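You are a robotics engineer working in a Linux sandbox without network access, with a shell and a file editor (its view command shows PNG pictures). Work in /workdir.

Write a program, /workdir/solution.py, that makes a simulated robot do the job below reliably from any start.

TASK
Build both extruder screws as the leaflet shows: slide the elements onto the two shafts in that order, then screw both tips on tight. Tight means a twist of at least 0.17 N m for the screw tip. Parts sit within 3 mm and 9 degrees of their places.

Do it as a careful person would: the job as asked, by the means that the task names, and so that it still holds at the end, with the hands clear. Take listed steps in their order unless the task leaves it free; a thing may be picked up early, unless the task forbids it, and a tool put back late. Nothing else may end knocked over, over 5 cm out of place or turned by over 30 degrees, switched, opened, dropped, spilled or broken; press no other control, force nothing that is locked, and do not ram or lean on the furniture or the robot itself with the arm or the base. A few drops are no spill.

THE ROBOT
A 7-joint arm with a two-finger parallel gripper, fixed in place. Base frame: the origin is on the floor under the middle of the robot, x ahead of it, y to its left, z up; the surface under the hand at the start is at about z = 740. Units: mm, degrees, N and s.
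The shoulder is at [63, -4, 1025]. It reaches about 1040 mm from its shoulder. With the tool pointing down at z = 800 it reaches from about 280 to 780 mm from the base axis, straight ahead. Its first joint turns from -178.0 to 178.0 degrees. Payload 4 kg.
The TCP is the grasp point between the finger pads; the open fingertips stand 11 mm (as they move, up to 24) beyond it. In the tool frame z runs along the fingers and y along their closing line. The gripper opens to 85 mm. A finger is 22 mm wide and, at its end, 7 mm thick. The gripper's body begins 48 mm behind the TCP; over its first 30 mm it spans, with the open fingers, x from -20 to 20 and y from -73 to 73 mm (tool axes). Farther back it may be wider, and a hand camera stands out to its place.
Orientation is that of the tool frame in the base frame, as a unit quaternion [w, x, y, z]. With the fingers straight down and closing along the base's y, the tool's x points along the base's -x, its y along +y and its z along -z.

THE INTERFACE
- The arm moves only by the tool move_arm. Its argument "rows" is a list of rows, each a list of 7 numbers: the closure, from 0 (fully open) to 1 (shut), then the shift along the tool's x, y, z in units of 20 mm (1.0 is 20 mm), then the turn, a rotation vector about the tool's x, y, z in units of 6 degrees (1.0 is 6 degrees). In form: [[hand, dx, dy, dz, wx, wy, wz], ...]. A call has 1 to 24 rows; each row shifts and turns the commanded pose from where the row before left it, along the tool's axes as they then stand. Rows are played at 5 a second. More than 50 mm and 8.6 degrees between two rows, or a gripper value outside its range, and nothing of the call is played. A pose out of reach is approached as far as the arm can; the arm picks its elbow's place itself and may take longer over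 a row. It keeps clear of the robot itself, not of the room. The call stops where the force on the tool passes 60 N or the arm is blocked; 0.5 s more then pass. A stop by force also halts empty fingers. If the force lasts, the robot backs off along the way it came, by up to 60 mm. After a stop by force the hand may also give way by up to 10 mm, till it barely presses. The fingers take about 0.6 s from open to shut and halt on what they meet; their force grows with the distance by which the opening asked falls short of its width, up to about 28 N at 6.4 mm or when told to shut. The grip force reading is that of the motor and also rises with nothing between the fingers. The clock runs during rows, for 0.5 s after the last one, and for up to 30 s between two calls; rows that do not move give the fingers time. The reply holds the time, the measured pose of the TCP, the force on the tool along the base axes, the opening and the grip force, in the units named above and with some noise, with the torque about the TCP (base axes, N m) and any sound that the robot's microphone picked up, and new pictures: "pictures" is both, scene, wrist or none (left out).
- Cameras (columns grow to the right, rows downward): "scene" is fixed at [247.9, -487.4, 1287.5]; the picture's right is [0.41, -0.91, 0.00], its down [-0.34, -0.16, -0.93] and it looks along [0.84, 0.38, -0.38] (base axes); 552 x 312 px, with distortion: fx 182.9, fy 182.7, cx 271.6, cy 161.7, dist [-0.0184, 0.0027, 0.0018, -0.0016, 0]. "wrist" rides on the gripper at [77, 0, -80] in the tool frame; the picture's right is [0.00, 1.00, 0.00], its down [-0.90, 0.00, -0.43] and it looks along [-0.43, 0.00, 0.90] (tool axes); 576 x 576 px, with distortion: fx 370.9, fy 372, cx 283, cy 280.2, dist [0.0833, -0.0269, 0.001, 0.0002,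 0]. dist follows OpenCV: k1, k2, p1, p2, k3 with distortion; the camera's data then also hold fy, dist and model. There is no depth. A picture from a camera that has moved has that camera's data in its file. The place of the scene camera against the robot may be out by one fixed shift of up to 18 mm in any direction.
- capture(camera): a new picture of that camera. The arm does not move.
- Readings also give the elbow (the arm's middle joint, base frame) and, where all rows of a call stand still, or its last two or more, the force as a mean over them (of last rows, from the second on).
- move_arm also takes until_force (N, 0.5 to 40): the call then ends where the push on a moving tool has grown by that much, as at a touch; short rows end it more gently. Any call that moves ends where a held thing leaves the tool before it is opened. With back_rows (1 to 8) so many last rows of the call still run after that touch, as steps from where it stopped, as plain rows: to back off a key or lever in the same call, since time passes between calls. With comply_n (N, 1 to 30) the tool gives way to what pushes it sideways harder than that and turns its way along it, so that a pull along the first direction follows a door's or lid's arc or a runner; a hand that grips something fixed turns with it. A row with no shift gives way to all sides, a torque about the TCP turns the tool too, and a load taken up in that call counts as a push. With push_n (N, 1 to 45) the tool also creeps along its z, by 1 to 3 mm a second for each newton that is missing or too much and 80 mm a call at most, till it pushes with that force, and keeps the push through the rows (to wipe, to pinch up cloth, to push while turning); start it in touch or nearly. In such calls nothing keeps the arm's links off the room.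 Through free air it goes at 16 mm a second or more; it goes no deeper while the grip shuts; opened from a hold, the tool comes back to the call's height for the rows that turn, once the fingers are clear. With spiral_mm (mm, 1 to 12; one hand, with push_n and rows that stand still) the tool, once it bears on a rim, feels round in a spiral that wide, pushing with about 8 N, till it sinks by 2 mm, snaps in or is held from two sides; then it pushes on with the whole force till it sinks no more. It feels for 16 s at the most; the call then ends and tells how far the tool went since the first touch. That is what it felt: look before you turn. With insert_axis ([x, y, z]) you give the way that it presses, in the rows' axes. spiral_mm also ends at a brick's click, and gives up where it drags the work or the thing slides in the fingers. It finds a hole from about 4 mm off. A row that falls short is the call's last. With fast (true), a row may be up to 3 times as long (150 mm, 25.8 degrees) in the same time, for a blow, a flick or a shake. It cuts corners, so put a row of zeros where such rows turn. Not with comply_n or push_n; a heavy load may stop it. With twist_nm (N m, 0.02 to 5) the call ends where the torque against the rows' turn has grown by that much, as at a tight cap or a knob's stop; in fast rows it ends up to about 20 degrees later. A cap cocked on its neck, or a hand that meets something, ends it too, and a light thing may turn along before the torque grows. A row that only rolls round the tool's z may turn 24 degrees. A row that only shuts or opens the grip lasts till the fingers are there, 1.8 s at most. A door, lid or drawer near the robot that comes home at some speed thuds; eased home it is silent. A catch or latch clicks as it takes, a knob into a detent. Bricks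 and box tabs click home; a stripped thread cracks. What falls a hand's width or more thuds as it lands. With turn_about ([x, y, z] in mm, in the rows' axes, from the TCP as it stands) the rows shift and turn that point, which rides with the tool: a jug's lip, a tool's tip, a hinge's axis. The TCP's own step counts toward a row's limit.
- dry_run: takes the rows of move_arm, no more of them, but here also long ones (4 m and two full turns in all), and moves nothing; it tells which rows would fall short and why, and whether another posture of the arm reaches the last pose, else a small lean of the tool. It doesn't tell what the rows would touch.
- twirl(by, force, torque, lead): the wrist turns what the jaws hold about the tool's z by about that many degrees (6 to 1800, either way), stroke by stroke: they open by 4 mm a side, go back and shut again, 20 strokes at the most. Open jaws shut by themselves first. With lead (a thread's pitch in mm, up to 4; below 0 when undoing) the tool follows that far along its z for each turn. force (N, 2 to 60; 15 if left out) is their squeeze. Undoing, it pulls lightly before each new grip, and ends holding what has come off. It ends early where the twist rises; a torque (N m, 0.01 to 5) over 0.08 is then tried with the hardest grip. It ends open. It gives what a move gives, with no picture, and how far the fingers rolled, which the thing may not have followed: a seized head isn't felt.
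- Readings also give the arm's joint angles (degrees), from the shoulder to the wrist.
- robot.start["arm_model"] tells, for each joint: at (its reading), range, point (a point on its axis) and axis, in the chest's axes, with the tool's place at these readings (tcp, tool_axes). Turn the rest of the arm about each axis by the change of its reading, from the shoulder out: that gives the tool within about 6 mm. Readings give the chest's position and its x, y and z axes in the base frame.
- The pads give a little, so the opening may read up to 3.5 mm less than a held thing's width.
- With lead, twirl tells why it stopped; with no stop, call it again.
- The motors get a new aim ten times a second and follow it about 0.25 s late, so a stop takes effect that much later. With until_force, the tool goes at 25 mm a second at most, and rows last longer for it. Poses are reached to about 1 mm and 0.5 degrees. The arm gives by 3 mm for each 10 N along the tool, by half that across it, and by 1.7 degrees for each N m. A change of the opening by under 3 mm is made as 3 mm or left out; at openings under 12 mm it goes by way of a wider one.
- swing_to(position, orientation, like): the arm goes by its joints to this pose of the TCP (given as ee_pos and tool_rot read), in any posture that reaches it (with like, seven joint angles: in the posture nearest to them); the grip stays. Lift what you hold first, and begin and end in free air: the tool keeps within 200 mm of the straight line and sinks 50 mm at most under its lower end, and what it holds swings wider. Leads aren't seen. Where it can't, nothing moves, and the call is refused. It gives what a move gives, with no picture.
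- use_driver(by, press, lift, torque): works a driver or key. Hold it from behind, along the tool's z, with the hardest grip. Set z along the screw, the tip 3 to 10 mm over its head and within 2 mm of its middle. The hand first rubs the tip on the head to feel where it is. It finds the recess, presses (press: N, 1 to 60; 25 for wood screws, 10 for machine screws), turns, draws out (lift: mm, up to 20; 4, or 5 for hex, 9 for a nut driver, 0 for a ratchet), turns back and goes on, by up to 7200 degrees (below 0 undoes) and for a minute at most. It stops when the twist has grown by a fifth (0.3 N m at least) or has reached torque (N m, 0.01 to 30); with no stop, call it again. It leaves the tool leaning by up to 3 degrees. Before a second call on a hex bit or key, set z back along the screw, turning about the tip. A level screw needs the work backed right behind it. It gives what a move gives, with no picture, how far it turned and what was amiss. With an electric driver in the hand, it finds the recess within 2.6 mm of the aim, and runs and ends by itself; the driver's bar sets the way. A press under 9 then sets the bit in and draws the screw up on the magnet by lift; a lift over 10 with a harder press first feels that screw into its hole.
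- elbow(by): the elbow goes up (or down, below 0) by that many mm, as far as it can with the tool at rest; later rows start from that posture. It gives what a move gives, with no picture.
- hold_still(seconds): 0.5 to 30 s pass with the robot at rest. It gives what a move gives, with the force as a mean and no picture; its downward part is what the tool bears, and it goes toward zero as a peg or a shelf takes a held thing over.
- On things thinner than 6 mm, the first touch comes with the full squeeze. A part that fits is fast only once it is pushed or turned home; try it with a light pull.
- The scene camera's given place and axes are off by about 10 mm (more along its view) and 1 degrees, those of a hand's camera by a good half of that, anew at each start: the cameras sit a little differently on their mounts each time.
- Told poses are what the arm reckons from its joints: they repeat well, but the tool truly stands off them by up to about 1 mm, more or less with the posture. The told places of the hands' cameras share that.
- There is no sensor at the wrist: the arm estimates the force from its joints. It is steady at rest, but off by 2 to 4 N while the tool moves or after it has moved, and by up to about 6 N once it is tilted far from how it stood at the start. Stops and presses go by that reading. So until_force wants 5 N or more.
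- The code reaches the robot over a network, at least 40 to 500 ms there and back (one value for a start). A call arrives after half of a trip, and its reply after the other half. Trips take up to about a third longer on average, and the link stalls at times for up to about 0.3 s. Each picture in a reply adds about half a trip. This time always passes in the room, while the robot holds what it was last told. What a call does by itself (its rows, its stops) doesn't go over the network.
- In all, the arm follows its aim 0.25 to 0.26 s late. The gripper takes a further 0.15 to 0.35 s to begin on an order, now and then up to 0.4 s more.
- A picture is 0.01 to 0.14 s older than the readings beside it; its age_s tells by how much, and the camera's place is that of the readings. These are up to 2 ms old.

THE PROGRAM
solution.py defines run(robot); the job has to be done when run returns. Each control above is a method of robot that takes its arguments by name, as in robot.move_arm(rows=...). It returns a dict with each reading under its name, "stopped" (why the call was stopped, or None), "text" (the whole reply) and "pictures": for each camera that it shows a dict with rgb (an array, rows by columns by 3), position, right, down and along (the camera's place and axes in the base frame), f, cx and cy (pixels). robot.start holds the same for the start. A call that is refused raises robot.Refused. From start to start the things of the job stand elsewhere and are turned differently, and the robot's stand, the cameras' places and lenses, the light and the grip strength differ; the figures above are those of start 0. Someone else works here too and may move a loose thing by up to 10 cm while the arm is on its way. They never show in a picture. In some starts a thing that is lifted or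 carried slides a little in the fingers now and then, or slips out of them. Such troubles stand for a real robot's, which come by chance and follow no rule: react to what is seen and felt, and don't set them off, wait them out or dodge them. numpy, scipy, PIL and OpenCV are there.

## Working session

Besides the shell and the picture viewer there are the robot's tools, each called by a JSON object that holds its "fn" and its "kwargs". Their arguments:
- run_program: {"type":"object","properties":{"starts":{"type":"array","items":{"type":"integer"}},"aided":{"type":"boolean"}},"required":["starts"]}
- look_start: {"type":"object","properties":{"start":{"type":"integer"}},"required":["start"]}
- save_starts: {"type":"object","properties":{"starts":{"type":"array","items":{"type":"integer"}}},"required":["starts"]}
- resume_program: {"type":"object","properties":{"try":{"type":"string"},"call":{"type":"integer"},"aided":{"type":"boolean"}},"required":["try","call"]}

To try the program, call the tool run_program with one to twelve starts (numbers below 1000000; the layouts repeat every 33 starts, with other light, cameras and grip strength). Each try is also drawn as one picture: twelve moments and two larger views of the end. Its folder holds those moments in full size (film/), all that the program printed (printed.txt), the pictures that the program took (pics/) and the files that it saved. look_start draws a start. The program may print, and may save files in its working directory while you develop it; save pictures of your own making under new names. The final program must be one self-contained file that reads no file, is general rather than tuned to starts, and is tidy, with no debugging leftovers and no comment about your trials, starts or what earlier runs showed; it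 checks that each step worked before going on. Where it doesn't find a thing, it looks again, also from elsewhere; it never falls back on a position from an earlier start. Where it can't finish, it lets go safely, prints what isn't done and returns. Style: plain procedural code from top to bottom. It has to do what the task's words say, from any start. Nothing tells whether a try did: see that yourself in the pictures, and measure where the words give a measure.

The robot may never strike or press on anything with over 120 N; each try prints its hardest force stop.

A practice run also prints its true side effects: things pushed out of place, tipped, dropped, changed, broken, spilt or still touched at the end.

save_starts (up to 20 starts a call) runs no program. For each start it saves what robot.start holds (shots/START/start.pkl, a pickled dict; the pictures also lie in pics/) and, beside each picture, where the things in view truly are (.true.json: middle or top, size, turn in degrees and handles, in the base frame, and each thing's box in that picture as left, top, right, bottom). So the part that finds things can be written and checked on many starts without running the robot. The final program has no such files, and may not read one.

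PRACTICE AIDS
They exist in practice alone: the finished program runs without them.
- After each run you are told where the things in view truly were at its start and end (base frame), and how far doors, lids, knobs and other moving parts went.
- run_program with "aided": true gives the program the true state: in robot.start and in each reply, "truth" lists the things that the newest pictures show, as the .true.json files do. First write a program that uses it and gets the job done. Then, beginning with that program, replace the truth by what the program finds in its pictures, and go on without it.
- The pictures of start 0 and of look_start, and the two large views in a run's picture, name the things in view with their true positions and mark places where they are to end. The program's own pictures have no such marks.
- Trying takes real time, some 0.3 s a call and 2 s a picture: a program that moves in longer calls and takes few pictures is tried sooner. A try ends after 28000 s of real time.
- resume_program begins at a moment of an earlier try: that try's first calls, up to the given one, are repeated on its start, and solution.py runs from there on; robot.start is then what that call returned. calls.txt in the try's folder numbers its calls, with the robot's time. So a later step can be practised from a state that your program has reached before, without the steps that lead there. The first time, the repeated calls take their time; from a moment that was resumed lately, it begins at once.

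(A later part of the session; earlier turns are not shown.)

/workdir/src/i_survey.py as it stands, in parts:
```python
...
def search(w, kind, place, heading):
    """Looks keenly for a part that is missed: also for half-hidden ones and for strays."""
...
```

{"fn": "run_program", "kwargs": {"starts": [324,327,331,332,333,334,335,336,337,338,339,340], "aided": true}}

```text
start 324: the program ran to its end; ended at 1348 s after 629 calls; force stops 0; side effects: none; picture: runs/044_start324/film.png
truly, at the start (base frame, mm): conveying element middle [407.0, 190.0, 753.0], turned -4.0 degrees; kneading block middle [366.0, -190.0, 750.0], turned -89.0 degrees; reverse element middle [435.0, 95.0, 747.0], turned 166.0 degrees; conveying element middle [685.0, 115.0, 753.0], turned 105.0 degrees; mixing element middle [642.0, -125.0, 748.0], turned -14.0 degrees; kneading block middle [593.0, 208.0, 750.0], turned 18.0 degrees; conveying element middle [659.0, -39.0, 753.0], turned 122.0 degrees; conveying element middle [598.0, -358.0, 753.0], turned -100.0 degrees; kneading block middle [611.0, -207.0, 750.0], turned 136.0 degrees; reverse element middle [450.0, -378.0, 747.0], turned -57.0 degrees; conveying element middle [619.0, 127.0, 753.0], turned 134.0 degrees; mixing element middle [443.0, -69.0, 748.0], turned 125.0 degrees; kneading block middle [711.0, -330.0, 750.0], turned -69.0 degrees; conveying element middle [535.0, -257.0, 753.0], turned 155.0 degrees; screw tip middle [556.0, 99.0, 754.0], turned -151.0 degrees; screw tip middle [387.0, -109.0, 754.0], turned -110.0 degrees
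truly, at the end (base frame, mm): conveying element middle [540.0, -5.0, 849.0], turned -92.0 degrees; kneading block middle [540.0, -5.0, 888.0], turned 88.0 degrees; reverse element middle [540.0, -5.0, 829.0], turned 89.0 degrees; conveying element middle [540.0, -95.0, 789.0], turned 90.0 degrees; mixing element middle [540.0, -95.0, 870.0], turned 27.0 degrees; kneading block middle [540.0, -95.0, 812.0], turned 89.0 degrees; conveying element middle [540.0, -5.0, 911.0], turned 86.0 degrees; conveying element middle [540.0, -95.0, 911.0], turned -95.0 degrees; kneading block middle [540.0, -5.0, 812.0], turned 89.0 degrees; reverse element middle [540.0, -95.0, 829.0], turned -91.0 degrees; conveying element middle [540.0, -5.0, 789.0], turned 90.0 degrees; mixing element middle [540.0, -5.0, 870.0], turned 152.0 degrees; kneading block middle [540.0, -95.0, 888.0], turned 87.0 degrees; conveying element middle [540.0, -95.0, 849.0], turned -92.0 degrees; screw tip middle [540.0, -95.0, 938.0], turned 7.0 degrees; screw tip middle [540.0, -5.0, 938.0], turned -22.0 degrees
Both screws are built and their tips are tight.

start 327: the program ran to its end; ended at 1206 s after 592 calls; force stops 0; side effects: none; picture: runs/044_start327/film.png
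truly, at the start (base frame, mm): conveying element middle [624.0, 201.0, 753.0], turned 20.0 degrees; kneading block middle [687.0, 301.0, 750.0], turned -149.0 degrees; reverse element middle [713.0, -105.0, 747.0], turned 74.0 degrees; conveying element middle [559.0, 313.0, 753.0], turned 131.0 degrees; mixing element middle [751.0, 52.0, 748.0], turned -47.0 degrees; kneading block middle [456.0, 126.0, 750.0], turned 90.0 degrees; conveying element middle [436.0, 295.0, 753.0], turned -15.0 degrees; conveying element middle [638.0, -243.0, 753.0], turned 169.0 degrees; kneading block middle [485.0, -44.0, 750.0], turned -43.0 degrees; reverse element middle [328.0, -122.0, 747.0], turned 3.0 degrees; conveying element middle [716.0, -303.0, 753.0], turned 66.0 degrees; mixing element middle [713.0, 108.0, 748.0], turned 36.0 degrees; kneading block middle [665.0, 16.0, 750.0], turned 28.0 degrees; conveying element middle [449.0, 77.0, 753.0], turned -77.0 degrees; screw tip middle [650.0, 391.0, 754.0], turned 178.0 degrees; screw tip middle [653.0, -154.0, 754.0], turned -146.0 degrees
truly, at the end (base frame, mm): conveying element middle [590.0, 5.0, 849.0], turned 88.0 degrees; kneading block middle [590.0, 5.0, 812.0], turned -90.0 degrees; reverse element middle [590.0, 5.0, 829.0], turned 88.0 degrees; conveying element middle [590.0, 95.0, 849.0], turned 87.0 degrees; mixing element middle [590.0, 5.0, 870.0], turned -31.0 degrees; kneading block middle [590.0, 95.0, 812.0], turned 89.0 degrees; conveying element middle [590.0, 95.0, 789.0], turned -90.0 degrees; conveying element middle [590.0, 5.0, 789.0], turned -90.0 degrees; kneading block middle [590.0, 95.0, 888.0], turned 86.0 degrees; reverse element middle [590.0, 95.0, 829.0], turned -91.0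 degrees; conveying element middle [590.0, 95.0, 911.0], turned -93.0 degrees; mixing element middle [590.0, 95.0, 870.0], turned 28.0 degrees; kneading block middle [590.0, 5.0, 888.0], turned -93.0 degrees; conveying element middle [590.0, 5.0, 911.0], turned -94.0 degrees; screw tip middle [590.0, 95.0, 938.0], turned -142.0 degrees; screw tip middle [590.0, 5.0, 938.0], turned 147.0 degrees
Both screws are built and their tips are tight.

start 331: the program ran to its end; ended at 1464 s after 630 calls; force stops 0; side effects: none; picture: runs/044_start331/film.png
truly, at the start (base frame, mm): conveying element middle [641.0, 256.0, 753.0], turned -159.0 degrees; kneading block middle [751.0, 66.0, 750.0], turned 176.0 degrees; reverse element middle [769.0, 197.0, 747.0], turned 93.0 degrees; conveying element middle [555.0, 414.0, 753.0], turned -111.0 degrees; mixing element middle [504.0, -42.0, 748.0], turned 13.0 degrees; kneading block middle [562.0, 112.0, 750.0], turned -67.0 degrees; conveying element middle [691.0, 133.0, 753.0], turned 106.0 degrees; conveying element middle [598.0, -289.0, 753.0], turned -7.0 degrees; kneading block middle [490.0, -218.0, 750.0], turned -15.0 degrees; reverse element middle [717.0, -316.0, 747.0], turned 104.0 degrees; conveying element middle [736.0, -209.0, 753.0], turned -136.0 degrees; mixing element middle [443.0, -319.0, 748.0], turned -92.0 degrees; kneading block middle [580.0, 51.0, 750.0], turned -101.0 degrees; conveying element middle [746.0, -118.0, 753.0], turned 167.0 degrees; screw tip middle [552.0, -37.0, 754.0], turned -84.0 degrees; screw tip middle [494.0, -117.0, 754.0], turned 8.0 degrees
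truly, at the end (base frame, mm): conveying element middle [640.0, -45.0, 789.0], turned -91.0 degrees; kneading block middle [640.0, -45.0, 812.0], turned -92.0 degrees; reverse element middle [640.0, -45.0, 829.0], turned 88.0 degrees; conveying element middle [640.0, -45.0, 849.0], turned -92.0 degrees; mixing element middle [640.0, 45.0, 870.0], turned -92.0 degrees; kneading block middle [640.0, 45.0, 888.0], turned -93.0 degrees; conveying element middle [640.0, 45.0, 849.0], turned 88.0 degrees; conveying element middle [640.0, 46.0, 789.0], turned -90.0 degrees; kneading block middle [640.0, 45.0, 812.0], turned -91.0 degrees; reverse element middle [640.0, 45.0, 829.0], turned 89.0 degrees; conveying element middle [640.0, 45.0, 911.0], turned -93.0 degrees; mixing element middle [640.0, -45.0, 870.0], turned -33.0 degrees; kneading block middle [640.0, -45.0, 888.0], turned -93.0 degrees; conveying element middle [640.0, -45.0, 911.0], turned -94.0 degrees; screw tip middle [640.0, 45.0, 938.0], turned 35.0 degrees; screw tip middle [640.0, -45.0, 938.0], turned 135.0 degrees
Both screws are built and their tips are tight.

start 332: the program ran to its end; ended at 1423 s after 613 calls; force stops 0; side effects: none; picture: runs/044_start332/film.png
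truly, at the start (base frame, mm): conveying element middle [552.0, 172.0, 753.0], turned 109.0 degrees; kneading block middle [544.0, 78.0, 750.0], turned 169.0 degrees; reverse element middle [743.0, 81.0, 747.0], turned 58.0 degrees; conveying element middle [474.0, 303.0, 753.0], turned -167.0 degrees; mixing element middle [402.0, -13.0, 748.0], turned 118.0 degrees; kneading block middle [671.0, 252.0, 750.0], turned -114.0 degrees; conveying element middle [732.0, -149.0, 753.0], turned 159.0 degrees; conveying element middle [670.0, -198.0, 753.0], turned -25.0 degrees; kneading block middle [603.0, -474.0, 750.0], turned -58.0 degrees; reverse element middle [700.0, -25.0, 747.0], turned -125.0 degrees; conveying element middle [483.0, -310.0, 753.0], turned 102.0 degrees; mixing element middle [516.0, -180.0, 748.0], turned 10.0 degrees; kneading block middle [588.0, -362.0, 750.0], turned -151.0 degrees; conveying element middle [664.0, -274.0, 753.0], turned 62.0 degrees; screw tip middle [660.0, 151.0, 754.0], turned 133.0 degrees; screw tip middle [514.0, -4.0, 754.0], turned -158.0 degrees
truly, at the end (base frame, mm): conveying element middle [590.0, -5.0, 849.0], turned 88.0 degrees; kneading block middle [590.0, -5.0, 888.0], turned -92.0 degrees; reverse element middle [590.0, -95.0, 829.0], turned 87.0 degrees; conveying element middle [590.0, -95.0, 849.0], turned -93.0 degrees; mixing element middle [590.0, -5.0, 870.0], turned 149.0 degrees; kneading block middle [590.0, -5.0, 812.0], turned 90.0 degrees; conveying element middle [590.0, -5.0, 911.0], turned -93.0 degrees; conveying element middle [590.0, -95.0, 789.0], turned 89.0 degrees; kneading block middle [590.0, -95.0, 888.0], turned 86.0 degrees; reverse element middle [590.0, -5.0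, 829.0], turned -92.0 degrees; conveying element middle [590.0, -5.0, 789.0], turned 90.0 degrees; mixing element middle [590.0, -95.0, 870.0], turned 87.0 degrees; kneading block middle [590.0, -95.0, 812.0], turned -93.0 degrees; conveying element middle [590.0, -95.0, 911.0], turned 86.0 degrees; screw tip middle [590.0, -95.0, 938.0], turned 60.0 degrees; screw tip middle [590.0, -5.0, 938.0], turned -149.0 degrees
Both screws are built and their tips are tight.

start 333: the program ran to its end; ended at 1315 s after 601 calls; force stops 0; side effects: none; picture: runs/044_start333/film.png
truly, at the start (base frame, mm): conveying element middle [619.0, 262.0, 753.0], turned -70.0 degrees; kneading block middle [461.0, -158.0, 750.0], turned -96.0 degrees; reverse element middle [535.0, 254.0, 747.0], turned 29.0 degrees; conveying element middle [677.0, 137.0, 753.0], turned 88.0 degrees; mixing element middle [476.0, -86.0, 748.0], turned -45.0 degrees; kneading block middle [741.0, 277.0, 750.0], turned 44.0 degrees; conveying element middle [460.0, 113.0, 753.0], turned -131.0 degrees; conveying element middle [698.0, 24.0, 753.0], turned 100.0 degrees; kneading block middle [413.0, -1.0, 750.0], turned 40.0 degrees; reverse element middle [509.0, 167.0, 747.0], turned -175.0 degrees; conveying element middle [624.0, -258.0, 753.0], turned 139.0 degrees; mixing element middle [560.0, -144.0, 748.0], turned -54.0 degrees; kneading block middle [688.0, -176.0, 750.0], turned 162.0 degrees; conveying element middle [685.0, -31.0, 753.0], turned 139.0 degrees; screw tip middle [572.0, 335.0, 754.0], turned -92.0 degrees; screw tip middle [626.0, -57.0, 754.0], turned -168.0 degrees
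truly, at the end (base frame, mm): conveying element middle [590.0, 5.0, 789.0], turned -90.0 degrees; kneading block middle [590.0, 5.0, 812.0], turned -89.0 degrees; reverse element middle [590.0, 5.0, 829.0], turned -89.0 degrees; conveying element middle [590.0, 95.0, 789.0], turned 89.0 degrees; mixing element middle [590.0, 95.0, 870.0], turned -154.0 degrees; kneading block middle [590.0, 5.0, 888.0], turned -90.0 degrees; conveying element middle [590.0, 5.0, 849.0], turned -90.0 degrees; conveying element middle [590.0, 95.0, 911.0], turned 87.0 degrees; kneading block middle [590.0, 95.0, 888.0], turned 87.0 degrees; reverse element middle [590.0, 95.0, 829.0], turned 89.0 degrees; conveying element middle [590.0, 95.0, 849.0], turned 88.0 degrees; mixing element middle [590.0, 5.0, 870.0], turned 150.0 degrees; kneading block middle [590.0, 95.0, 812.0], turned 89.0 degrees; conveying element middle [653.0, 119.0, 754.0], turned 158.0 degrees; screw tip middle [590.0, 95.0, 938.0], turned 140.0 degrees; screw tip middle [590.0, 5.0, 938.0], turned -16.0 degrees
Both screws are built and their tips are tight.

start 334: the program ran to its end; ended at 1192 s after 519 calls; force stops 0; side effects: none; picture: runs/044_start334/film.png
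truly, at the start (base frame, mm): conveying element middle [641.0, 524.0, 753.0], turned 108.0 degrees; kneading block middle [706.0, 251.0, 750.0], turned -81.0 degrees; reverse element middle [665.0, 340.0, 747.0], turned 37.0 degrees; conveying element middle [590.0, 462.0, 753.0], turned -102.0 degrees; mixing element middle [642.0, 408.0, 748.0], turned -110.0 degrees; kneading block middle [408.0, 273.0, 750.0], turned -148.0 degrees; conveying element middle [670.0, 105.0, 753.0], turned 107.0 degrees; conveying element middle [600.0, 0.0, 753.0], turned -61.0 degrees; kneading block middle [434.0, -192.0, 750.0], turned -106.0 degrees; reverse element middle [603.0, -158.0, 747.0], turned -63.0 degrees; conveying element middle [608.0, -73.0, 753.0], turned 131.0 degrees; mixing element middle [675.0, -1.0, 748.0], turned 36.0 degrees; kneading block middle [498.0, 55.0, 750.0], turned 90.0 degrees; conveying element middle [476.0, -74.0, 753.0], turned -179.0 degrees; screw tip middle [558.0, 351.0, 754.0], turned 98.0 degrees; screw tip middle [488.0, 225.0, 754.0], turned 49.0 degrees
truly, at the end (base frame, mm): conveying element middle [590.0, 195.0, 849.0], turned 87.0 degrees; kneading block middle [590.0, 105.0, 888.0], turned -94.0 degrees; reverse element middle [590.0, 105.0, 829.0], turned -92.0 degrees; conveying element middle [590.0, 105.0, 789.0], turned -91.0 degrees; mixing element middle [590.0, 105.0, 870.0], turned 87.0 degrees; kneading block middle [590.0, 105.0, 812.0], turned -91.0 degrees; conveying element middle [590.0, 105.0, 911.0], turned 86.0 degrees; conveying element middle [590.0, 105.0, 849.0], turned -92.0 degrees; kneading block middle [590.0, 195.0, 812.0], turned -91.0 degrees; reverse element middle [590.0, 195.0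, 829.0], turned -92.0 degrees; conveying element middle [590.0, 195.0, 789.0], turned 89.0 degrees; mixing element middle [590.0, 195.0, 870.0], turned -33.0 degrees; kneading block middle [590.0, 195.0, 888.0], turned 86.0 degrees; conveying element middle [590.0, 195.0, 911.0], turned 85.0 degrees; screw tip middle [590.0, 105.0, 938.0], turned 91.0 degrees; screw tip middle [590.0, 195.0, 938.0], turned 104.0 degrees
Both screws are built and their tips are tight.

start 335: the program ran to its end; ended at 1367 s after 637 calls; force stops 0; side effects: none; picture: runs/044_start335/film.png
truly, at the start (base frame, mm): conveying element middle [542.0, 368.0, 753.0], turned -86.0 degrees; kneading block middle [689.0, 11.0, 750.0], turned 175.0 degrees; reverse element middle [697.0, 289.0, 747.0], turned -129.0 degrees; conveying element middle [467.0, 140.0, 753.0], turned -38.0 degrees; mixing element middle [616.0, 281.0, 748.0], turned 28.0 degrees; kneading block middle [712.0, 224.0, 750.0], turned -43.0 degrees; conveying element middle [604.0, 417.0, 753.0], turned 80.0 degrees; conveying element middle [425.0, -60.0, 753.0], turned 144.0 degrees; kneading block middle [524.0, -41.0, 750.0], turned 21.0 degrees; reverse element middle [602.0, 9.0, 747.0], turned -151.0 degrees; conveying element middle [635.0, 353.0, 753.0], turned 95.0 degrees; mixing element middle [642.0, -144.0, 748.0], turned -65.0 degrees; kneading block middle [679.0, -235.0, 750.0], turned -127.0 degrees; conveying element middle [686.0, 88.0, 753.0], turned 116.0 degrees; screw tip middle [491.0, 341.0, 754.0], turned 18.0 degrees; screw tip middle [413.0, 132.0, 754.0], turned 58.0 degrees
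truly, at the end (base frame, mm): conveying element middle [590.0, 195.0, 789.0], turned -91.0 degrees; kneading block middle [590.0, 195.0, 888.0], turned 86.0 degrees; reverse element middle [590.0, 105.0, 829.0], turned 89.0 degrees; conveying element middle [590.0, 195.0, 911.0], turned -95.0 degrees; mixing element middle [590.0, 195.0, 870.0], turned 26.0 degrees; kneading block middle [590.0, 105.0, 812.0], turned 89.0 degrees; conveying element middle [590.0, 105.0, 911.0], turned 86.0 degrees; conveying element middle [590.0, 195.0, 849.0], turned 87.0 degrees; kneading block middle [590.0, 195.0, 812.0], turned -91.0 degrees; reverse element middle [590.0, 195.0, 829.0], turned 88.0 degrees; conveying element middle [590.0, 105.0, 789.0], turned 89.0 degrees; mixing element middle [590.0, 105.0, 870.0], turned -33.0 degrees; kneading block middle [590.0, 105.0, 888.0], turned 86.0 degrees; conveying element middle [590.0, 105.0, 849.0], turned 88.0 degrees; screw tip middle [590.0, 105.0, 938.0], turned 26.0 degrees; screw tip middle [590.0, 195.0, 938.0], turned 122.0 degrees
Both screws are built and their tips are tight.

start 336: the program ran to its end; ended at 1034 s after 543 calls; force stops 0; side effects: none; picture: runs/044_start336/film.png
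truly, at the start (base frame, mm): conveying element middle [671.0, 189.0, 753.0], turned -165.0 degrees; kneading block middle [744.0, 3.0, 750.0], turned 8.0 degrees; reverse element middle [482.0, 12.0, 747.0], turned 26.0 degrees; conveying element middle [593.0, 254.0, 753.0], turned 4.0 degrees; mixing element middle [741.0, 180.0, 748.0], turned 91.0 degrees; kneading block middle [730.0, 286.0, 750.0], turned 167.0 degrees; conveying element middle [697.0, 360.0, 753.0], turned 108.0 degrees; conveying element middle [564.0, -166.0, 753.0], turned -86.0 degrees; kneading block middle [658.0, -190.0, 750.0], turned -106.0 degrees; reverse element middle [549.0, 20.0, 747.0], turned -62.0 degrees; conveying element middle [403.0, -317.0, 753.0], turned -36.0 degrees; mixing element middle [814.0, -138.0, 748.0], turned 142.0 degrees; kneading block middle [560.0, -96.0, 750.0], turned 93.0 degrees; conveying element middle [479.0, -319.0, 753.0], turned 129.0 degrees; screw tip middle [638.0, 135.0, 754.0], turned 157.0 degrees; screw tip middle [592.0, -232.0, 754.0], turned -20.0 degrees
truly, at the end (base frame, mm): conveying element middle [640.0, -95.0, 849.0], turned -90.0 degrees; kneading block middle [640.0, -5.0, 812.0], turned -90.0 degrees; reverse element middle [640.0, -95.0, 829.0], turned -90.0 degrees; conveying element middle [640.0, -5.0, 849.0], turned -90.0 degrees; mixing element middle [640.0, -5.0, 870.0], turned 90.0 degrees; kneading block middle [640.0, -95.0, 812.0], turned -90.0 degrees; conveying element middle [880.0, -274.0, 754.0], turned 35.0 degrees; conveying element middle [640.0, -5.0, 911.0], turned -90.0 degrees; kneading block middle [640.0, -95.0, 888.0], turned -90.0 degrees; reverse element middle [640.0, -5.0, 829.0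], turned -89.0 degrees; conveying element middle [640.0, -95.0, 789.0], turned 91.0 degrees; mixing element middle [640.0, -95.0, 870.0], turned 90.0 degrees; kneading block middle [640.0, -5.0, 888.0], turned 90.0 degrees; conveying element middle [640.0, -5.0, 789.0], turned 90.0 degrees; screw tip middle [638.0, -167.0, 752.0], turned 23.0 degrees; screw tip middle [592.0, -232.0, 754.0], turned -20.0 degrees
Stopped: no conveying part was found within reach.
Not done: conveying on shaft 2; tip on shaft 1; tip on shaft 2

start 337: the program ran to its end; ended at 1391 s after 631 calls; force stops 0; side effects: none; picture: runs/044_start337/film.png
truly, at the start (base frame, mm): conveying element middle [716.0, -132.0, 753.0], turned 42.0 degrees; kneading block middle [741.0, 287.0, 750.0], turned -116.0 degrees; reverse element middle [665.0, 313.0, 747.0], turned 131.0 degrees; conveying element middle [748.0, 159.0, 753.0], turned -134.0 degrees; mixing element middle [484.0, 36.0, 748.0], turned -92.0 degrees; kneading block middle [779.0, -33.0, 750.0], turned 162.0 degrees; conveying element middle [538.0, -44.0, 753.0], turned 117.0 degrees; conveying element middle [551.0, -116.0, 753.0], turned -78.0 degrees; kneading block middle [583.0, -209.0, 750.0], turned -90.0 degrees; reverse element middle [463.0, -185.0, 747.0], turned 19.0 degrees; conveying element middle [687.0, -324.0, 753.0], turned 78.0 degrees; mixing element middle [598.0, 111.0, 748.0], turned 29.0 degrees; kneading block middle [772.0, -142.0, 750.0], turned 74.0 degrees; conveying element middle [548.0, -360.0, 753.0], turned -73.0 degrees; screw tip middle [621.0, 164.0, 754.0], turned -34.0 degrees; screw tip middle [697.0, -267.0, 754.0], turned -28.0 degrees
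truly, at the end (base frame, mm): conveying element middle [640.0, -95.0, 897.0], turned -90.0 degrees; kneading block middle [640.0, -95.0, 874.0], turned 91.0 degrees; reverse element middle [830.0, -88.0, 755.0], turned -6.0 degrees; conveying element middle [640.0, -5.0, 911.0], turned -95.0 degrees; mixing element middle [640.0, -5.0, 870.0], turned 147.0 degrees; kneading block middle [640.0, -5.0, 812.0], turned 89.0 degrees; conveying element middle [640.0, -95.0, 835.0], turned -90.0 degrees; conveying element middle [640.0, -5.0, 789.0], turned 90.0 degrees; kneading block middle [640.0, -95.0, 812.0], turned -90.0 degrees; reverse element middle [640.0, -5.0, 829.0], turned -92.0 degrees; conveying element middle [640.0, -5.0, 849.0], turned 88.0 degrees; mixing element middle [640.0, -95.0, 856.0], turned 151.0 degrees; kneading block middle [640.0, -5.0, 888.0], turned 87.0 degrees; conveying element middle [640.0, -95.0, 789.0], turned 90.0 degrees; screw tip middle [640.0, -5.0, 938.0], turned 2.0 degrees; screw tip middle [640.0, -95.0, 938.0], turned 80.0 degrees
Both screws are built and their tips are tight.

start 338: the program ran to its end; ended at 481 s after 268 calls; force stops 0; side effects: none; picture: runs/044_start338/film.png
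truly, at the start (base frame, mm): conveying element middle [492.0, 45.0, 753.0], turned -118.0 degrees; kneading block middle [520.0, 144.0, 750.0], turned 142.0 degrees; reverse element middle [574.0, 224.0, 747.0], turned 69.0 degrees; conveying element middle [382.0, 207.0, 753.0], turned 170.0 degrees; mixing element middle [683.0, 158.0, 748.0], turned 17.0 degrees; kneading block middle [560.0, 362.0, 750.0], turned 15.0 degrees; conveying element middle [557.0, -195.0, 753.0], turned 178.0 degrees; conveying element middle [511.0, -248.0, 753.0], turned 124.0 degrees; kneading block middle [495.0, -38.0, 750.0], turned -14.0 degrees; reverse element middle [540.0, -115.0, 747.0], turned -160.0 degrees; conveying element middle [507.0, -332.0, 753.0], turned -154.0 degrees; mixing element middle [725.0, 70.0, 748.0], turned -26.0 degrees; kneading block middle [715.0, -260.0, 750.0], turned 155.0 degrees; conveying element middle [643.0, -172.0, 753.0], turned -28.0 degrees; screw tip middle [712.0, -47.0, 754.0], turned 80.0 degrees; screw tip middle [661.0, -17.0, 754.0], turned 43.0 degrees
truly, at the end (base frame, mm): conveying element middle [590.0, -44.0, 789.0], turned -90.0 degrees; kneading block middle [590.0, -45.0, 812.0], turned 90.0 degrees; reverse element middle [523.0, -17.0, 747.0], turned -7.0 degrees; conveying element middle [382.0, 207.0, 753.0], turned 170.0 degrees; mixing element middle [683.0, 158.0, 748.0], turned 17.0 degrees; kneading block middle [560.0, 362.0, 750.0], turned 15.0 degrees; conveying element middle [557.0, -195.0, 753.0], turned 178.0 degrees; conveying element middle [590.0, 45.0, 789.0], turned 90.0 degrees; kneading block middle [494.0, -38.0, 750.0], turned -14.0 degrees; reverse element middle [590.0, 45.0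, 829.0], turned 90.0 degrees; conveying element middle [507.0, -332.0, 753.0], turned -154.0 degrees; mixing element middle [529.0, -21.0, 762.0], turned 80.0 degrees; kneading block middle [590.0, 45.0, 812.0], turned -90.0 degrees; conveying element middle [412.0, -162.0, 753.0], turned -123.0 degrees; screw tip middle [712.0, -47.0, 754.0], turned 80.0 degrees; screw tip middle [519.0, -164.0, 750.0], turned 129.0 degrees
Stopped: no reverse part was found within reach.
Not done: reverse on shaft 2; conveying on shaft 1; conveying on shaft 2; mixing on shaft 1; mixing on shaft 2; kneading on shaft 1; kneading on shaft 2; conveying on shaft 1; conveying on shaft 2; tip on shaft 1; tip on shaft 2

start 339: the program ran to its end; ended at 1409 s after 603 calls; force stops 0; side effects: none; picture: runs/044_start339/film.png
truly, at the start (base frame, mm): conveying element middle [637.0, 181.0, 753.0], turned 159.0 degrees; kneading block middle [541.0, -211.0, 750.0], turned 51.0 degrees; reverse element middle [663.0, 98.0, 747.0], turned 79.0 degrees; conveying element middle [487.0, 42.0, 753.0], turned -162.0 degrees; mixing element middle [540.0, -12.0, 748.0], turned -61.0 degrees; kneading block middle [495.0, 213.0, 750.0], turned 102.0 degrees; conveying element middle [717.0, 127.0, 753.0], turned 156.0 degrees; conveying element middle [727.0, -212.0, 753.0], turned 178.0 degrees; kneading block middle [743.0, -40.0, 750.0], turned -152.0 degrees; reverse element middle [776.0, 44.0, 747.0], turned -49.0 degrees; conveying element middle [573.0, 40.0, 753.0], turned 177.0 degrees; mixing element middle [797.0, -95.0, 748.0], turned -154.0 degrees; kneading block middle [649.0, -186.0, 750.0], turned -147.0 degrees; conveying element middle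 [684.0, -410.0, 753.0], turned 50.0 degrees; screw tip middle [743.0, 336.0, 754.0], turned -151.0 degrees; screw tip middle [794.0, -274.0, 754.0], turned 5.0 degrees
truly, at the end (base frame, mm): conveying element middle [640.0, -95.0, 789.0], turned -92.0 degrees; kneading block middle [640.0, -5.0, 888.0], turned 88.0 degrees; reverse element middle [640.0, -5.0, 829.0], turned 88.0 degrees; conveying element middle [640.0, -95.0, 911.0], turned 85.0 degrees; mixing element middle [640.0, -5.0, 870.0], turned -33.0 degrees; kneading block middle [640.0, -5.0, 812.0], turned 89.0 degrees; conveying element middle [640.0, -5.0, 911.0], turned -94.0 degrees; conveying element middle [640.0, -5.0, 849.0], turned 87.0 degrees; kneading block middle [640.0, -95.0, 812.0], turned -92.0 degrees; reverse element middle [640.0, -95.0, 829.0], turned -92.0 degrees; conveying element middle [640.0, -95.0, 849.0], turned -93.0 degrees; mixing element middle [640.0, -95.0, 870.0], turned -154.0 degrees; kneading block middle [640.0, -95.0, 888.0], turned 85.0 degrees; conveying element middle [640.0, -5.0, 789.0], turned 90.0 degrees; screw tip middle [640.0, -95.0, 938.0], turned -153.0 degrees; screw tip middle [640.0, -5.0, 938.0], turned -170.0 degrees
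Both screws are built and their tips are tight.

start 340: the program ran to its end; ended at 1735 s after 753 calls; force stops 0; side effects: none; picture: runs/044_start340/film.png
truly, at the start (base frame, mm): conveying element middle [711.0, 160.0, 753.0], turned 32.0 degrees; kneading block middle [484.0, 237.0, 750.0], turned 27.0 degrees; reverse element middle [627.0, 203.0, 747.0], turned -120.0 degrees; conveying element middle [596.0, 359.0, 753.0], turned 70.0 degrees; mixing element middle [429.0, 54.0, 748.0], turned 21.0 degrees; kneading block middle [518.0, 398.0, 750.0], turned -70.0 degrees; conveying element middle [542.0, 275.0, 753.0], turned 62.0 degrees; conveying element middle [557.0, -191.0, 753.0], turned 31.0 degrees; kneading block middle [715.0, -1.0, 750.0], turned -81.0 degrees; reverse element middle [691.0, -278.0, 747.0], turned 61.0 degrees; conveying element middle [646.0, -76.0, 753.0], turned 48.0 degrees; mixing element middle [403.0, -25.0, 748.0], turned -29.0 degrees; kneading block middle [720.0, -182.0, 750.0], turned 42.0 degrees; conveying element middle [637.0, 116.0, 753.0], turned -61.0 degrees; screw tip middle [661.0, 419.0, 754.0], turned 173.0 degrees; screw tip middle [625.0, 62.0, 754.0], turned -78.0 degrees
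truly, at the end (base frame, mm): conveying element middle [540.0, 55.0, 911.0], turned -94.0 degrees; kneading block middle [540.0, 55.0, 812.0], turned 89.0 degrees; reverse element middle [540.0, 145.0, 829.0], turned -93.0 degrees; conveying element middle [540.0, 145.0, 789.0], turned -91.0 degrees; mixing element middle [540.0, 55.0, 870.0], turned -33.0 degrees; kneading block middle [540.0, 145.0, 888.0], turned -94.0 degrees; conveying element middle [540.0, 55.0, 849.0], turned 87.0 degrees; conveying element middle [540.0, 145.0, 849.0], turned 88.0 degrees; kneading block middle [540.0, 145.0, 812.0], turned -91.0 degrees; reverse element middle [540.0, 55.0, 829.0], turned -91.0 degrees; conveying element middle [540.0, 145.0, 911.0], turned 85.0 degrees; mixing element middle [540.0, 145.0, 870.0], turned 27.0 degrees; kneading block middle [540.0, 55.0, 888.0], turned -94.0 degrees; conveying element middle [540.0, 55.0, 789.0], turned -91.0 degrees; screw tip middle [540.0, 55.0, 938.0], turned -176.0 degrees; screw tip middle [540.0, 145.0, 938.0], turned -53.0 degrees
Both screws are built and their tips are tight.
```

```bash
cd /workdir; grep -n "new_foot_on_shaft\|slide_down\b.*seat" runs/044_start333/trace.txt | tail -8; grep -n "new_foot_on_shaft None" runs/0[34]*/trace.txt | head -30
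```

```text
502:   # slide_down True seat878 foot[589.1  95.6 878.3] shafts[589.6  95. ]
506:   # new_foot_on_shaft 878.0 seat878
591:   # slide_down True seat878 foot[589.9   5.2 878. ] shafts[589.9   5.2]
595:   # new_foot_on_shaft 878.0 seat878
621:   # slide_down True seat898 foot[589.7  94.8 898.6] shafts[589.6  94.9]
625:   # new_foot_on_shaft 898.0 seat898
658:   # slide_down True seat898 foot[599.    5.4 893.9] shafts[593.5   5.6]
662:   # new_foot_on_shaft None seat898
runs/035_start7/trace.txt:484:   # new_foot_on_shaft None seat862
runs/036_start30/trace.txt:500:   # new_foot_on_shaft None seat878
runs/044_start333/trace.txt:662:   # new_foot_on_shaft None seat898
runs/044_start337/trace.txt:361:   # new_foot_on_shaft None seat822
```

```bash
cd /workdir; sed -n 640,664p runs/044_start333/trace.txt | cut -c1-260; echo; sed -n 340,363p runs/044_start337/trace.txt | cut -c1-260; echo;  sed -n 474,485p runs/035_start7/trace.txt | cut -c1-220; sed -n 490,501p runs/036_start30/trace.txt | cut -c1-220
```

```text
   # pick h-5 t35->35 back0.0 cost0.4 direct1
445 VIEW 92 measure_in_hand<fit_part [('conveying', [799.0, 271.0, 983.0], 97.0, 41)]
   # measure conveying [789.7 271.5] z964.1 -> [789.  271.2] yaw94.4 c0.02 s0.19  TRUE [('conveying', [799.0, 271.0, 983.0], 97.0, 41)]
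   # is_upside_down False
446  travel<go_over_shaft t929.1 r911.1 [583.7, 5.5, 992.1] h-9 t35 F[-0.3, -0.9, -1.4] Tz0.16 w28.0 g24.0 j[7, 14, 2, 113, 22, 20, -33]   
447  find_shaft_end<thread_element t930.4 r912.0 [583.4, 7.0, 968.3] h-9 t35 F[-1.6, -1.8, 0.5] Tz0.36 w28.0 g23.6 j[9, 16, 5, 116, 26, 16, -36]   
448  lower<find_shaft_end t933.8 r914.1 [588.4, 5.4, 951.6] h-9 t36 F[-0.1, -2.1, 0.5] Tz0.32 w28.0 g23.8 j[12, 18, 8, 118, 27, 11, -39] {'until_force': 8} stopped in row 13: the force on the tool changed by as much as was asked; the commanded pose now lies on
449  slide_down<thread_element t934.6 r914.7 [587.0, 5.7, 953.3] h-9 t36 F[-0.6, -1.9, -1.0] Tz0.22 w28.0 g23.7 j[12, 17, 8, 118, 28, 12, -39]   
450  lower<slide_down t936.6 r915.9 [589.2, 5.3, 950.4] h-9 t36 F[1.8, -2.7, 1.7] Tz0.2 w28.0 g24.0 j[13, 18, 10, 118, 28, 10, -40] {'until_force': 8} stopped in row 6: the force on the tool changed by as much as was asked; the commanded pose now lies on the r
451  slide_down<thread_element t937.7 r916.7 [588.5, 5.1, 951.8] h-1 t36 F[2.2, -2.0, 2.2] Tz0.23 w28.0 g23.9 j[-6, 18, -8, 118, 24, 10, -24]   
452  lower<slide_down t939.7 r918.0 [591.6, 4.8, 948.1] h-1 t37 F[1.5, -2.0, 1.8] Tz0.23 w28.0 g23.8 j[-4, 18, -6, 118, 24, 8, -25] {'until_force': 8} stopped in row 6: the force on the tool changed by as much as was asked; the commanded pose now lies on the r
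453  slide_down<thread_element t941.0 r918.9 [590.8, 6.6, 949.2] h-17 t36 F[0.3, -1.3, -0.9] Tz0.1 w28.0 g23.3 j[30, 20, 26, 117, 28, 13, -50]   
454  lower<slide_down t943.1 r920.2 [593.7, 6.3, 945.9] h-17 t37 F[2.4, -2.8, 1.0] Tz0.12 w28.0 g23.7 j[31, 21, 27, 117, 28, 11, -51] {'until_force': 8} stopped in row 7: the force on the tool changed by as much as was asked; the commanded pose now lies on the
455  slide_down<thread_element t944.9 r922.0 [592.1, 4.5, 947.3] h7 t37 F[2.5, 0.5, 2.8] Tz0.25 w28.0 g24.0 j[-23, 21, -25, 118, 23, 8, -12]   
456  lower<slide_down t947.4 r924.0 [591.2, 3.9, 929.0] h7 t37 F[0.9, -1.4, -0.5] Tz0.36 w28.0 g24.2 j[-19, 22, -20, 119, 24, 4, -13] {'until_force': 8}  
457  lower<slide_down t948.3 r924.5 [590.9, 5.1, 931.7] h7 t37 F[4.1, -1.2, -1.8] Tz0.2 w28.0 g23.5 j[-20, 22, -21, 119, 24, 4, -13] {'until_force': 8}  
458  lower<slide_down t950.6 r926.4 [592.7, 4.6, 921.8] h7 t37 F[6.0, -0.9, 4.7] Tz0.27 w28.0 g24.5 j[-17, 23, -17, 120, 24, 1, -14] {'until_force': 8}  
459  set_opening<slide_down t952.3 r927.8 [592.8, 4.6, 921.9] h7 t37 F[-0.5, -1.6, 1.6] Tz0.27 w42.4 g0.1 j[-17, 23, -17, 120, 24, 1, -14]   ['heard: thud']
   # slide_down True seat898 foot[599.    5.4 893.9] shafts[593.5   5.6]
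460  rise<look_at_shafts t953.4 r928.7 [588.8, 3.9, 991.6] h7 t35 F[-0.8, -1.3, 0.4] Tz0.11 w42.4 g0.1 j[-32, 18, -36, 111, 18, 20, -7]   
461  travel<look_along t956.3 r930.0 [521.2, 129.3, 993.1] h-50 t35 F[0.2, -2.7, 0.3] Tz0.04 w42.4 g0.1 j[47, 24, 14, 98, 34, 60, -101]   
462 VIEW 93 look_along<look_at_shafts 
   # new_foot_on_shaft None seat898
   # fit_part conveying 1 DONE
   # choose_part tip [ 553. -189.] doubt1.4 h-21 t0->0 back0.0 cost0.0 direct1

245 VIEW 53 pick<fit_part 
   # measure reverse [ 570.8 -257.6] z740.0 -> [ 569.1 -263.3] yaw89.1 c0.07 s0.15  TRUE [('reverse', [579.0, -265.0, 755.0], -52.0, 90)]
246  pick<fit_part t513.8 r540.6 [562.2, -267.2, 767.5] h23 t35 F[0.7, -2.8, 2.5] Tz0.42 w42.5 g0.0 j[-61, 54, -25, 100, -38, 21, 106] {'until_force': 8}  
247  set_opening<pick t515.8 r542.0 [562.2, -267.1, 767.9] h23 t35 F[0.8, -2.4, 2.4] Tz0.37 w30.4 g36.4 j[-61, 54, -26, 100, -38, 20, 106]   
248  rise<pick t517.5 r543.0 [561.8, -265.9, 992.2] h23 t35 F[1.7, -1.4, -2.6] Tz0.4 w30.4 g36.5 j[-55, 29, -15, 90, -31, 51, 83]   
   # pick h23 t35->35 back0.0 cost0.9 direct1
249 VIEW 54 measure_in_hand<fit_part [('reverse', [577.0, -260.0, 979.0], -55.0, 90)]
   # measure reverse [ 568.1 -263.2] z964.2 -> [ 565.9 -258.9] yaw88.1 c0.01 s0.15  TRUE [('reverse', [577.0, -260.0, 979.0], -55.0, 90)]
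   # is_upside_down False
250  travel<go_over_shaft t519.9 r545.7 [633.6, -97.9, 992.0] h25 t35 F[2.0, -1.8, -0.7] Tz0.48 w30.4 g36.6 j[-34, 26, -16, 96, -28, 37, 65]   
251  find_shaft_end<thread_element t521.2 r546.7 [632.6, -98.9, 968.1] h26 t35 F[1.7, -1.6, 0.5] Tz0.47 w30.4 g36.0 j[-36, 28, -18, 98, -30, 34, 69]   
252  lower<find_shaft_end t523.4 r548.4 [633.1, -97.2, 961.6] h25 t35 F[1.4, -1.9, 2.0] Tz0.42 w28.4 g36.4 j[-35, 29, -18, 98, -31, 33, 69] {'until_force': 8} stopped in row 7: the force on the tool changed by as much as was asked; the commanded pose now lies 
253  find_shaft_end<thread_element t524.3 r549.3 [633.0, -97.0, 968.5] h25 t35 F[2.0, -0.8, -0.2] Tz0.38 w28.4 g36.4 j[-35, 28, -18, 98, -30, 34, 68]   
254  find_shaft_end<thread_element t525.4 r550.2 [634.6, -96.4, 968.1] h25 t35 F[2.0, -1.8, 0.0] Tz0.42 w28.4 g36.4 j[-35, 28, -18, 98, -30, 34, 68]   
255  lower<find_shaft_end t529.5 r553.6 [636.8, -95.0, 936.9] h25 t35 F[5.2, 1.7, 0.7] Tz0.45 w28.4 g36.5 j[-36, 31, -20, 100, -32, 28, 72] {'until_force': 8}  
256  lower<slide_down t533.2 r557.6 [637.4, -95.1, 863.8] h25 t35 F[1.9, -0.8, 0.2] Tz0.41 w28.4 g36.6 j[-39, 40, -25, 104, -34, 17, 78] {'until_force': 8}  
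257  set_opening<slide_down t534.8 r559.3 [637.5, -95.1, 863.7] h25 t35 F[1.6, -0.8, 0.5] Tz0.41 w42.5 g0.1 j[-39, 40, -25, 104, -34, 17, 78]   
   # slide_down True seat822 foot[643.4 -92.3 835.7] shafts[641.  -93.7]
258  rise<look_at_shafts t536.1 r560.6 [636.9, -94.7, 991.8] h25 t35 F[0.1, -0.5, -0.5] Tz0.36 w42.5 g0.0 j[-34, 26, -17, 95, -28, 37, 65]   
259  travel<look_along t537.8 r562.9 [571.6, -131.7, 992.2] h50 t35 F[0.1, -0.9, -0.1] Tz0.12 w42.5 g0.0 j[-50, 31, -25, 89, -26, 58, 92]   
260 VIEW 55 look_along<look_at_shafts 
   # new_foot_on_shaft None seat822
   # fit_part reverse 1 DONE
   # choose_part conveying [ 672. -223.] doubt3.4 h-105 t35->35 back0.0 cost1.1 direct1

333  lower<slide_down t741.1 r528.6 [640.2, -97.9, 952.2] h37 t37 F[2.0, 1.4, 1.0] Tz0.28 w28.3 g24.2 j[-47, 36, -33, 93, -21, 37, 74] {'until_force': 8} stopped in row 6: the force on the tool changed by as much as was 
334  slide_down<thread_element t743.0 r530.2 [637.4, -93.3, 953.2] h5 t37 F[3.6, 0.2, 0.8] Tz0.32 w28.3 g24.6 j[-25, 25, -13, 107, -24, 15, 41]   
335  lower<slide_down t746.3 r532.7 [639.9, -91.5, 933.8] h5 t37 F[9.4, 1.2, 4.5] Tz0.55 w28.3 g24.6 j[-27, 27, -16, 108, -25, 11, 43] {'until_force': 8}  
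336  lower<slide_down t748.8 r534.3 [642.4, -92.9, 898.0] h5 t37 F[9.7, 0.4, 0.1] Tz0.42 w28.3 g24.6 j[-29, 32, -19, 110, -25, 5, 44] {'until_force': 8}  
337  lower<slide_down t751.3 r536.1 [642.2, -93.3, 885.2] h5 t37 F[11.0, -0.6, 2.5] Tz0.46 w28.3 g25.1 j[-30, 34, -21, 111, -24, 2, 45] {'until_force': 8}  
338  set_opening<slide_down t754.6 r538.8 [642.5, -94.6, 885.2] h5 t37 F[1.8, -0.9, -0.2] Tz0.38 w42.4 g0.0 j[-30, 34, -20, 110, -24, 3, 45]   ['heard: thud']
   # slide_down True seat862 foot[655.5 -93.5 857.2] shafts[648.  -93.1]
339  rise<look_at_shafts t756.1 r539.5 [638.3, -93.6, 991.5] h5 t34 F[2.4, -0.1, 0.4] Tz0.29 w42.4 g0.1 j[-20, 22, -6, 101, -20, 26, 35]   
340  travel<look_along t758.6 r540.5 [572.7, -132.3, 992.2] h50 t34 F[0.2, -0.9, -0.9] Tz0.23 w42.4 g0.0 j[-53, 32, -30, 88, -22, 58, 88]   
341 VIEW 79 look_along<look_at_shafts 
   # new_foot_on_shaft None seat862
   # fit_part mixing 1 DONE
341  slide_down<thread_element t748.9 r582.9 [590.0, 94.5, 951.5] h69 t29 F[-0.1, 1.2, 0.9] Tz-0.01 w28.0 g27.0 j[-41, 46, -63, 90, 19, 50, 51]   
342  lower<slide_down t751.9 r585.0 [590.8, 97.4, 931.4] h69 t29 F[3.1, 2.3, 4.0] Tz0.23 w28.0 g28.2 j[-40, 47, -62, 92, 20, 47, 51] {'until_force': 8}  
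343  lower<slide_down t753.5 r586.4 [591.2, 100.2, 911.6] h69 t29 F[3.1, 2.8, 1.3] Tz0.19 w28.0 g28.3 j[-39, 49, -60, 93, 21, 44, 51] {'until_force': 8}  
344  lower<slide_down t755.9 r588.2 [591.6, 100.3, 899.7] h69 t30 F[3.6, 3.5, 3.7] Tz0.21 w28.0 g28.0 j[-39, 50, -60, 94, 22, 42, 51] {'until_force': 8}  
345  set_opening<slide_down t757.9 r589.9 [591.6, 100.4, 899.5] h69 t30 F[2.0, -0.7, 1.3] Tz0.26 w42.3 g0.1 j[-39, 50, -60, 94, 22, 42, 51]   ['heard: thud']
   # slide_down True seat878 foot[594.6 108.1 871.1] shafts[592.  101.6]
346  rise<look_at_shafts t759.5 r590.8 [590.5, 97.8, 991.2] h69 t29 F[1.5, 1.0, 2.0] Tz0.17 w42.3 g0.0 j[-41, 43, -65, 87, 16, 55, 51]   
347 elbow travel<look_along t762.0 r591.7 [590.7, 97.9, 991.2] h69 t29 F[0.5, -0.2, 1.3] Tz0.24 w42.3 g0.1 j[-21, 30, -24, 88, -19, 56, 79] {'by': 300}  
348  travel<look_along t766.5 r593.6 [521.4, 128.4, 991.2] h-50 t35 F[4.1, -2.0, 2.0] Tz-0.22 w42.3 g0.0 j[79, 35, 66, 100, 2, 51, -72]   
349 VIEW 74 look_along<look_at_shafts 
   # new_foot_on_shaft None seat878
   # fit_part kneading 0 DONE
```

```bash
cd /workdir; cat > dev/t59.py <<'E'
import re,glob,numpy as np,collections
D=collections.defaultdict(list)
for f in sorted(glob.glob('runs/03[3-9]*/trace.txt')+glob.glob('runs/04*/trace.txt')):
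    L=open(f).read().split('\n'); ph=None; z=0
    for i,l in enumerate(L):
        m=re.match(r'\d+ .*? \[[-\d.]+, [-\d.]+, ([\d.]+)\] h',l)
        if m: z=float(m[1])
        m=re.search(r'# measure (\w+) .* z([\d.]+) -> (None|.* c([\d.]+) s([\d.]+))  TRUE (.*)',l)
        if not m or m[1]=='tip': continue
        ph='hand' if float(m[2])>800 else 'hover' if z>950 else 'near'
        T=eval(m[6]); tilt=T[0][3] if T else None
        cls='none' if tilt is None else 'up' if min(tilt,180-tilt)<8 else 'tilt'
        D[m[1],ph,cls].append((float(m[5] or 0),f[5:17],tilt))
for k in sorted(D):
    s=np.array([x[0] for x in D[k]])
    if k[2]=='up': print(k,len(s),np.sort(s)[:7],np.percentile(s,[2,10,50]).round(2))
    else: print('     ',k,len(s),[(x[0],x[2]) for x in sorted(D[k],key=lambda x:-x[0])[:8] if x[0]])
E
python3 dev/t59.py; cat runs/0[34]*/trace.txt | grep -c "# new_foot_on_shaft"
```

```text
      ('conveying', 'hand', 'none') 6 [(0.5, None), (0.4, None), (0.4, None), (0.38, None), (0.33, None), (0.33, None)]
      ('conveying', 'hand', 'tilt') 1 [(0.19, 41)]
('conveying', 'hand', 'up') 483 [0.29 0.29 0.29 0.29 0.3  0.3  0.3 ] [0.31 0.35 0.43]
      ('conveying', 'hover', 'none') 82 [(0.6, None), (0.54, None), (0.5, None), (0.5, None), (0.49, None), (0.49, None), (0.48, None), (0.47, None)]
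      ('conveying', 'hover', 'tilt') 44 [(0.41, 36), (0.32, 41), (0.18, 90), (0.13, 90), (0.1, 90)]
('conveying', 'hover', 'up') 582 [0.26 0.27 0.28 0.3  0.3  0.31 0.31] [0.35 0.44 0.52]
      ('conveying', 'near', 'none') 25 [(0.57, None), (0.49, None), (0.46, None), (0.44, None), (0.42, None), (0.4, None), (0.38, None), (0.37, None)]
      ('conveying', 'near', 'tilt') 1 [(0.32, 41)]
('conveying', 'near', 'up') 560 [0.23 0.25 0.26 0.26 0.26 0.28 0.28] [0.3  0.35 0.43]
      ('kneading', 'hand', 'none') 9 [(0.4, None), (0.39, None), (0.35, None), (0.34, None), (0.33, None), (0.32, None), (0.31, None), (0.31, None)]
      ('kneading', 'hand', 'tilt') 2 [(0.32, 136)]
('kneading', 'hand', 'up') 347 [0.14 0.18 0.19 0.21 0.21 0.21 0.22] [0.22 0.27 0.37]
      ('kneading', 'hover', 'none') 26 [(0.45, None), (0.33, None), (0.32, None), (0.32, None), (0.3, None), (0.3, None), (0.3, None), (0.29, None)]
      ('kneading', 'hover', 'tilt') 50 [(0.3, 46), (0.21, 136), (0.19, 90), (0.17, 90), (0.16, 90), (0.14, 90), (0.12, 90), (0.11, 90)]
('kneading', 'hover', 'up') 464 [0.   0.   0.   0.   0.11 0.13 0.14] [0.16 0.22 0.3 ]
      ('kneading', 'near', 'none') 26 [(0.51, None), (0.45, None), (0.38, None), (0.38, None), (0.37, None), (0.36, None), (0.36, None), (0.35, None)]
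      ('kneading', 'near', 'tilt') 2 [(0.34, 136), (0.16, 90)]
('kneading', 'near', 'up') 435 [0.   0.   0.13 0.15 0.15 0.16 0.16] [0.18 0.24 0.36]
      ('mixing', 'hand', 'none') 5 [(0.43, None), (0.4, None), (0.39, None), (0.36, None), (0.36, None)]
      ('mixing', 'hand', 'tilt') 1 [(0.21, 52)]
('mixing', 'hand', 'up') 183 [0.22 0.23 0.31 0.32 0.32 0.32 0.32] [0.32 0.35 0.41]
      ('mixing', 'hover', 'none') 33 [(0.42, None), (0.4, None), (0.4, None), (0.39, None), (0.39, None), (0.36, None), (0.32, None), (0.21, None)]
      ('mixing', 'hover', 'tilt') 48 [(0.27, 53), (0.14, 90), (0.14, 90), (0.13, 90), (0.13, 90), (0.12, 90), (0.12, 90), (0.12, 90)]
('mixing', 'hover', 'up') 275 [0.   0.   0.24 0.24 0.27 0.28 0.29] [0.28 0.35 0.4 ]
      ('mixing', 'near', 'none') 6 [(0.45, None), (0.41, None), (0.39, None), (0.38, None), (0.37, None), (0.36, None)]
      ('mixing', 'near', 'tilt') 1 [(0.29, 53)]
('mixing', 'near', 'up') 263 [0.26 0.27 0.29 0.29 0.29 0.3  0.3 ] [0.3  0.35 0.42]
      ('reverse', 'hand', 'none') 4 [(0.39, None), (0.37, None), (0.35, None), (0.34, None)]
      ('reverse', 'hand', 'tilt') 2 [(0.28, 34), (0.15, 90)]
('reverse', 'hand', 'up') 164 [0.22 0.23 0.25 0.27 0.27 0.3  0.31] [0.27 0.33 0.41]
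      ('reverse', 'hover', 'none') 9 [(0.43, None), (0.42, None), (0.35, None), (0.33, None), (0.31, None), (0.29, None), (0.15, None)]
      ('reverse', 'hover', 'tilt') 24 [(0.26, 38), (0.25, 45), (0.25, 133), (0.24, 37), (0.22, 34), (0.22, 90), (0.18, 49), (0.18, 90)]
('reverse', 'hover', 'up') 225 [0.   0.28 0.29 0.29 0.29 0.29 0.29] [0.29 0.31 0.36]
      ('reverse', 'near', 'none') 9 [(0.45, None), (0.45, None), (0.37, None), (0.35, None), (0.31, None), (0.3, None)]
      ('reverse', 'near', 'tilt') 6 [(0.39, 34), (0.21, 37), (0.17, 38), (0.15, 90)]
('reverse', 'near', 'up') 216 [0.19 0.19 0.2  0.22 0.24 0.25 0.25] [0.24 0.29 0.4 ]
1196
```

```bash
cd /workdir; cat > dev/t60.py <<'E'
import re,glob,numpy as np,collections
R=[]
for f in sorted(glob.glob('runs/03[3-9]*/trace.txt')+glob.glob('runs/04*/trace.txt')):
    L=open(f).read().split('\n')
    for i,l in enumerate(L):
        m=re.search(r'slide_down True seat(\d+) foot\[(.*)\] shafts\[(.*)\]',l)
        if m:
            foot=np.array(m[2].split(),float); sh=np.array(m[3].split(),float)
            nxt=next((x for x in L[i:i+12] if 'new_foot_on_shaft' in x),'')
            F=[re.search(r'F\[(.*?)\]',x)[1] for x in L[i-2:i-1]]
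            R.append((round(2*np.linalg.norm(foot[:2]-sh),1),f[5:17],i,nxt.split()[2:],foot[2],F))
R.sort(reverse=True); print(len(R),np.percentile([r[0] for r in R],[50,90,99]))
for r in R[:16]: print(r)
E
python3 dev/t60.py
```

```text
1147 [1.2   2.6   3.954]
(np.float64(15.0), '035_start7/t', 479, ['None', 'seat862'], np.float64(857.2), ['11.0, -0.6, 2.5'])
(np.float64(14.0), '036_start30/', 494, ['None', 'seat878'], np.float64(871.1), ['3.6, 3.5, 3.7'])
(np.float64(11.0), '044_start333', 657, ['None', 'seat898'], np.float64(893.9), ['6.0, -0.9, 4.7'])
(np.float64(6.5), '036_start30/', 586, ['898.0', 'seat898'], np.float64(890.4), ['0.3, -7.0, 4.5'])
(np.float64(5.6), '044_start337', 356, ['None', 'seat822'], np.float64(835.7), ['1.9, -0.8, 0.2'])
(np.float64(5.1), '043_start7/t', 366, ['836.0', 'seat836'], np.float64(835.8), ['3.5, 0.2, 1.7'])
(np.float64(5.0), '043_start330', 330, ['836.0', 'seat836'], np.float64(835.3), ['-4.8, -2.0, -1.5'])
(np.float64(4.2), '044_start336', 199, ['776.0', 'seat776'], np.float64(835.2), ['-2.7, 0.8, 2.7'])
(np.float64(4.2), '033_start11/', 282, ['802.0', 'seat802'], np.float64(835.2), ['-3.5, 2.8, -0.8'])
(np.float64(4.1), '043_start327', 302, ['822.0', 'seat822'], np.float64(836.6), ['2.7, -1.7, 1.4'])
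(np.float64(4.1), '036_start22/', 244, ['802.0', 'seat802'], np.float64(836.6), ['3.3, 3.2, -0.4'])
(np.float64(4.0), '043_start30/', 437, ['836.0', 'seat836'], np.float64(835.3), ['-1.6, -2.9, 3.2'])
(np.float64(3.9), '035_start17/', 440, ['862.0', 'seat862'], np.float64(861.9), ['-2.1, 1.9, -0.7'])
(np.float64(3.8), '042_start215', 189, ['822.0', 'seat822'], np.float64(836.1), ['-3.6, -2.3, 2.0'])
(np.float64(3.8), '034_start32/', 217, ['836.0', 'seat836'], np.float64(835.8), ['0.0, 1.2, 1.5'])
(np.float64(3.7), '035_start5/t', 153, ['776.0', 'seat776'], np.float64(837.0), ['2.2, -1.6, 2.4'])
```

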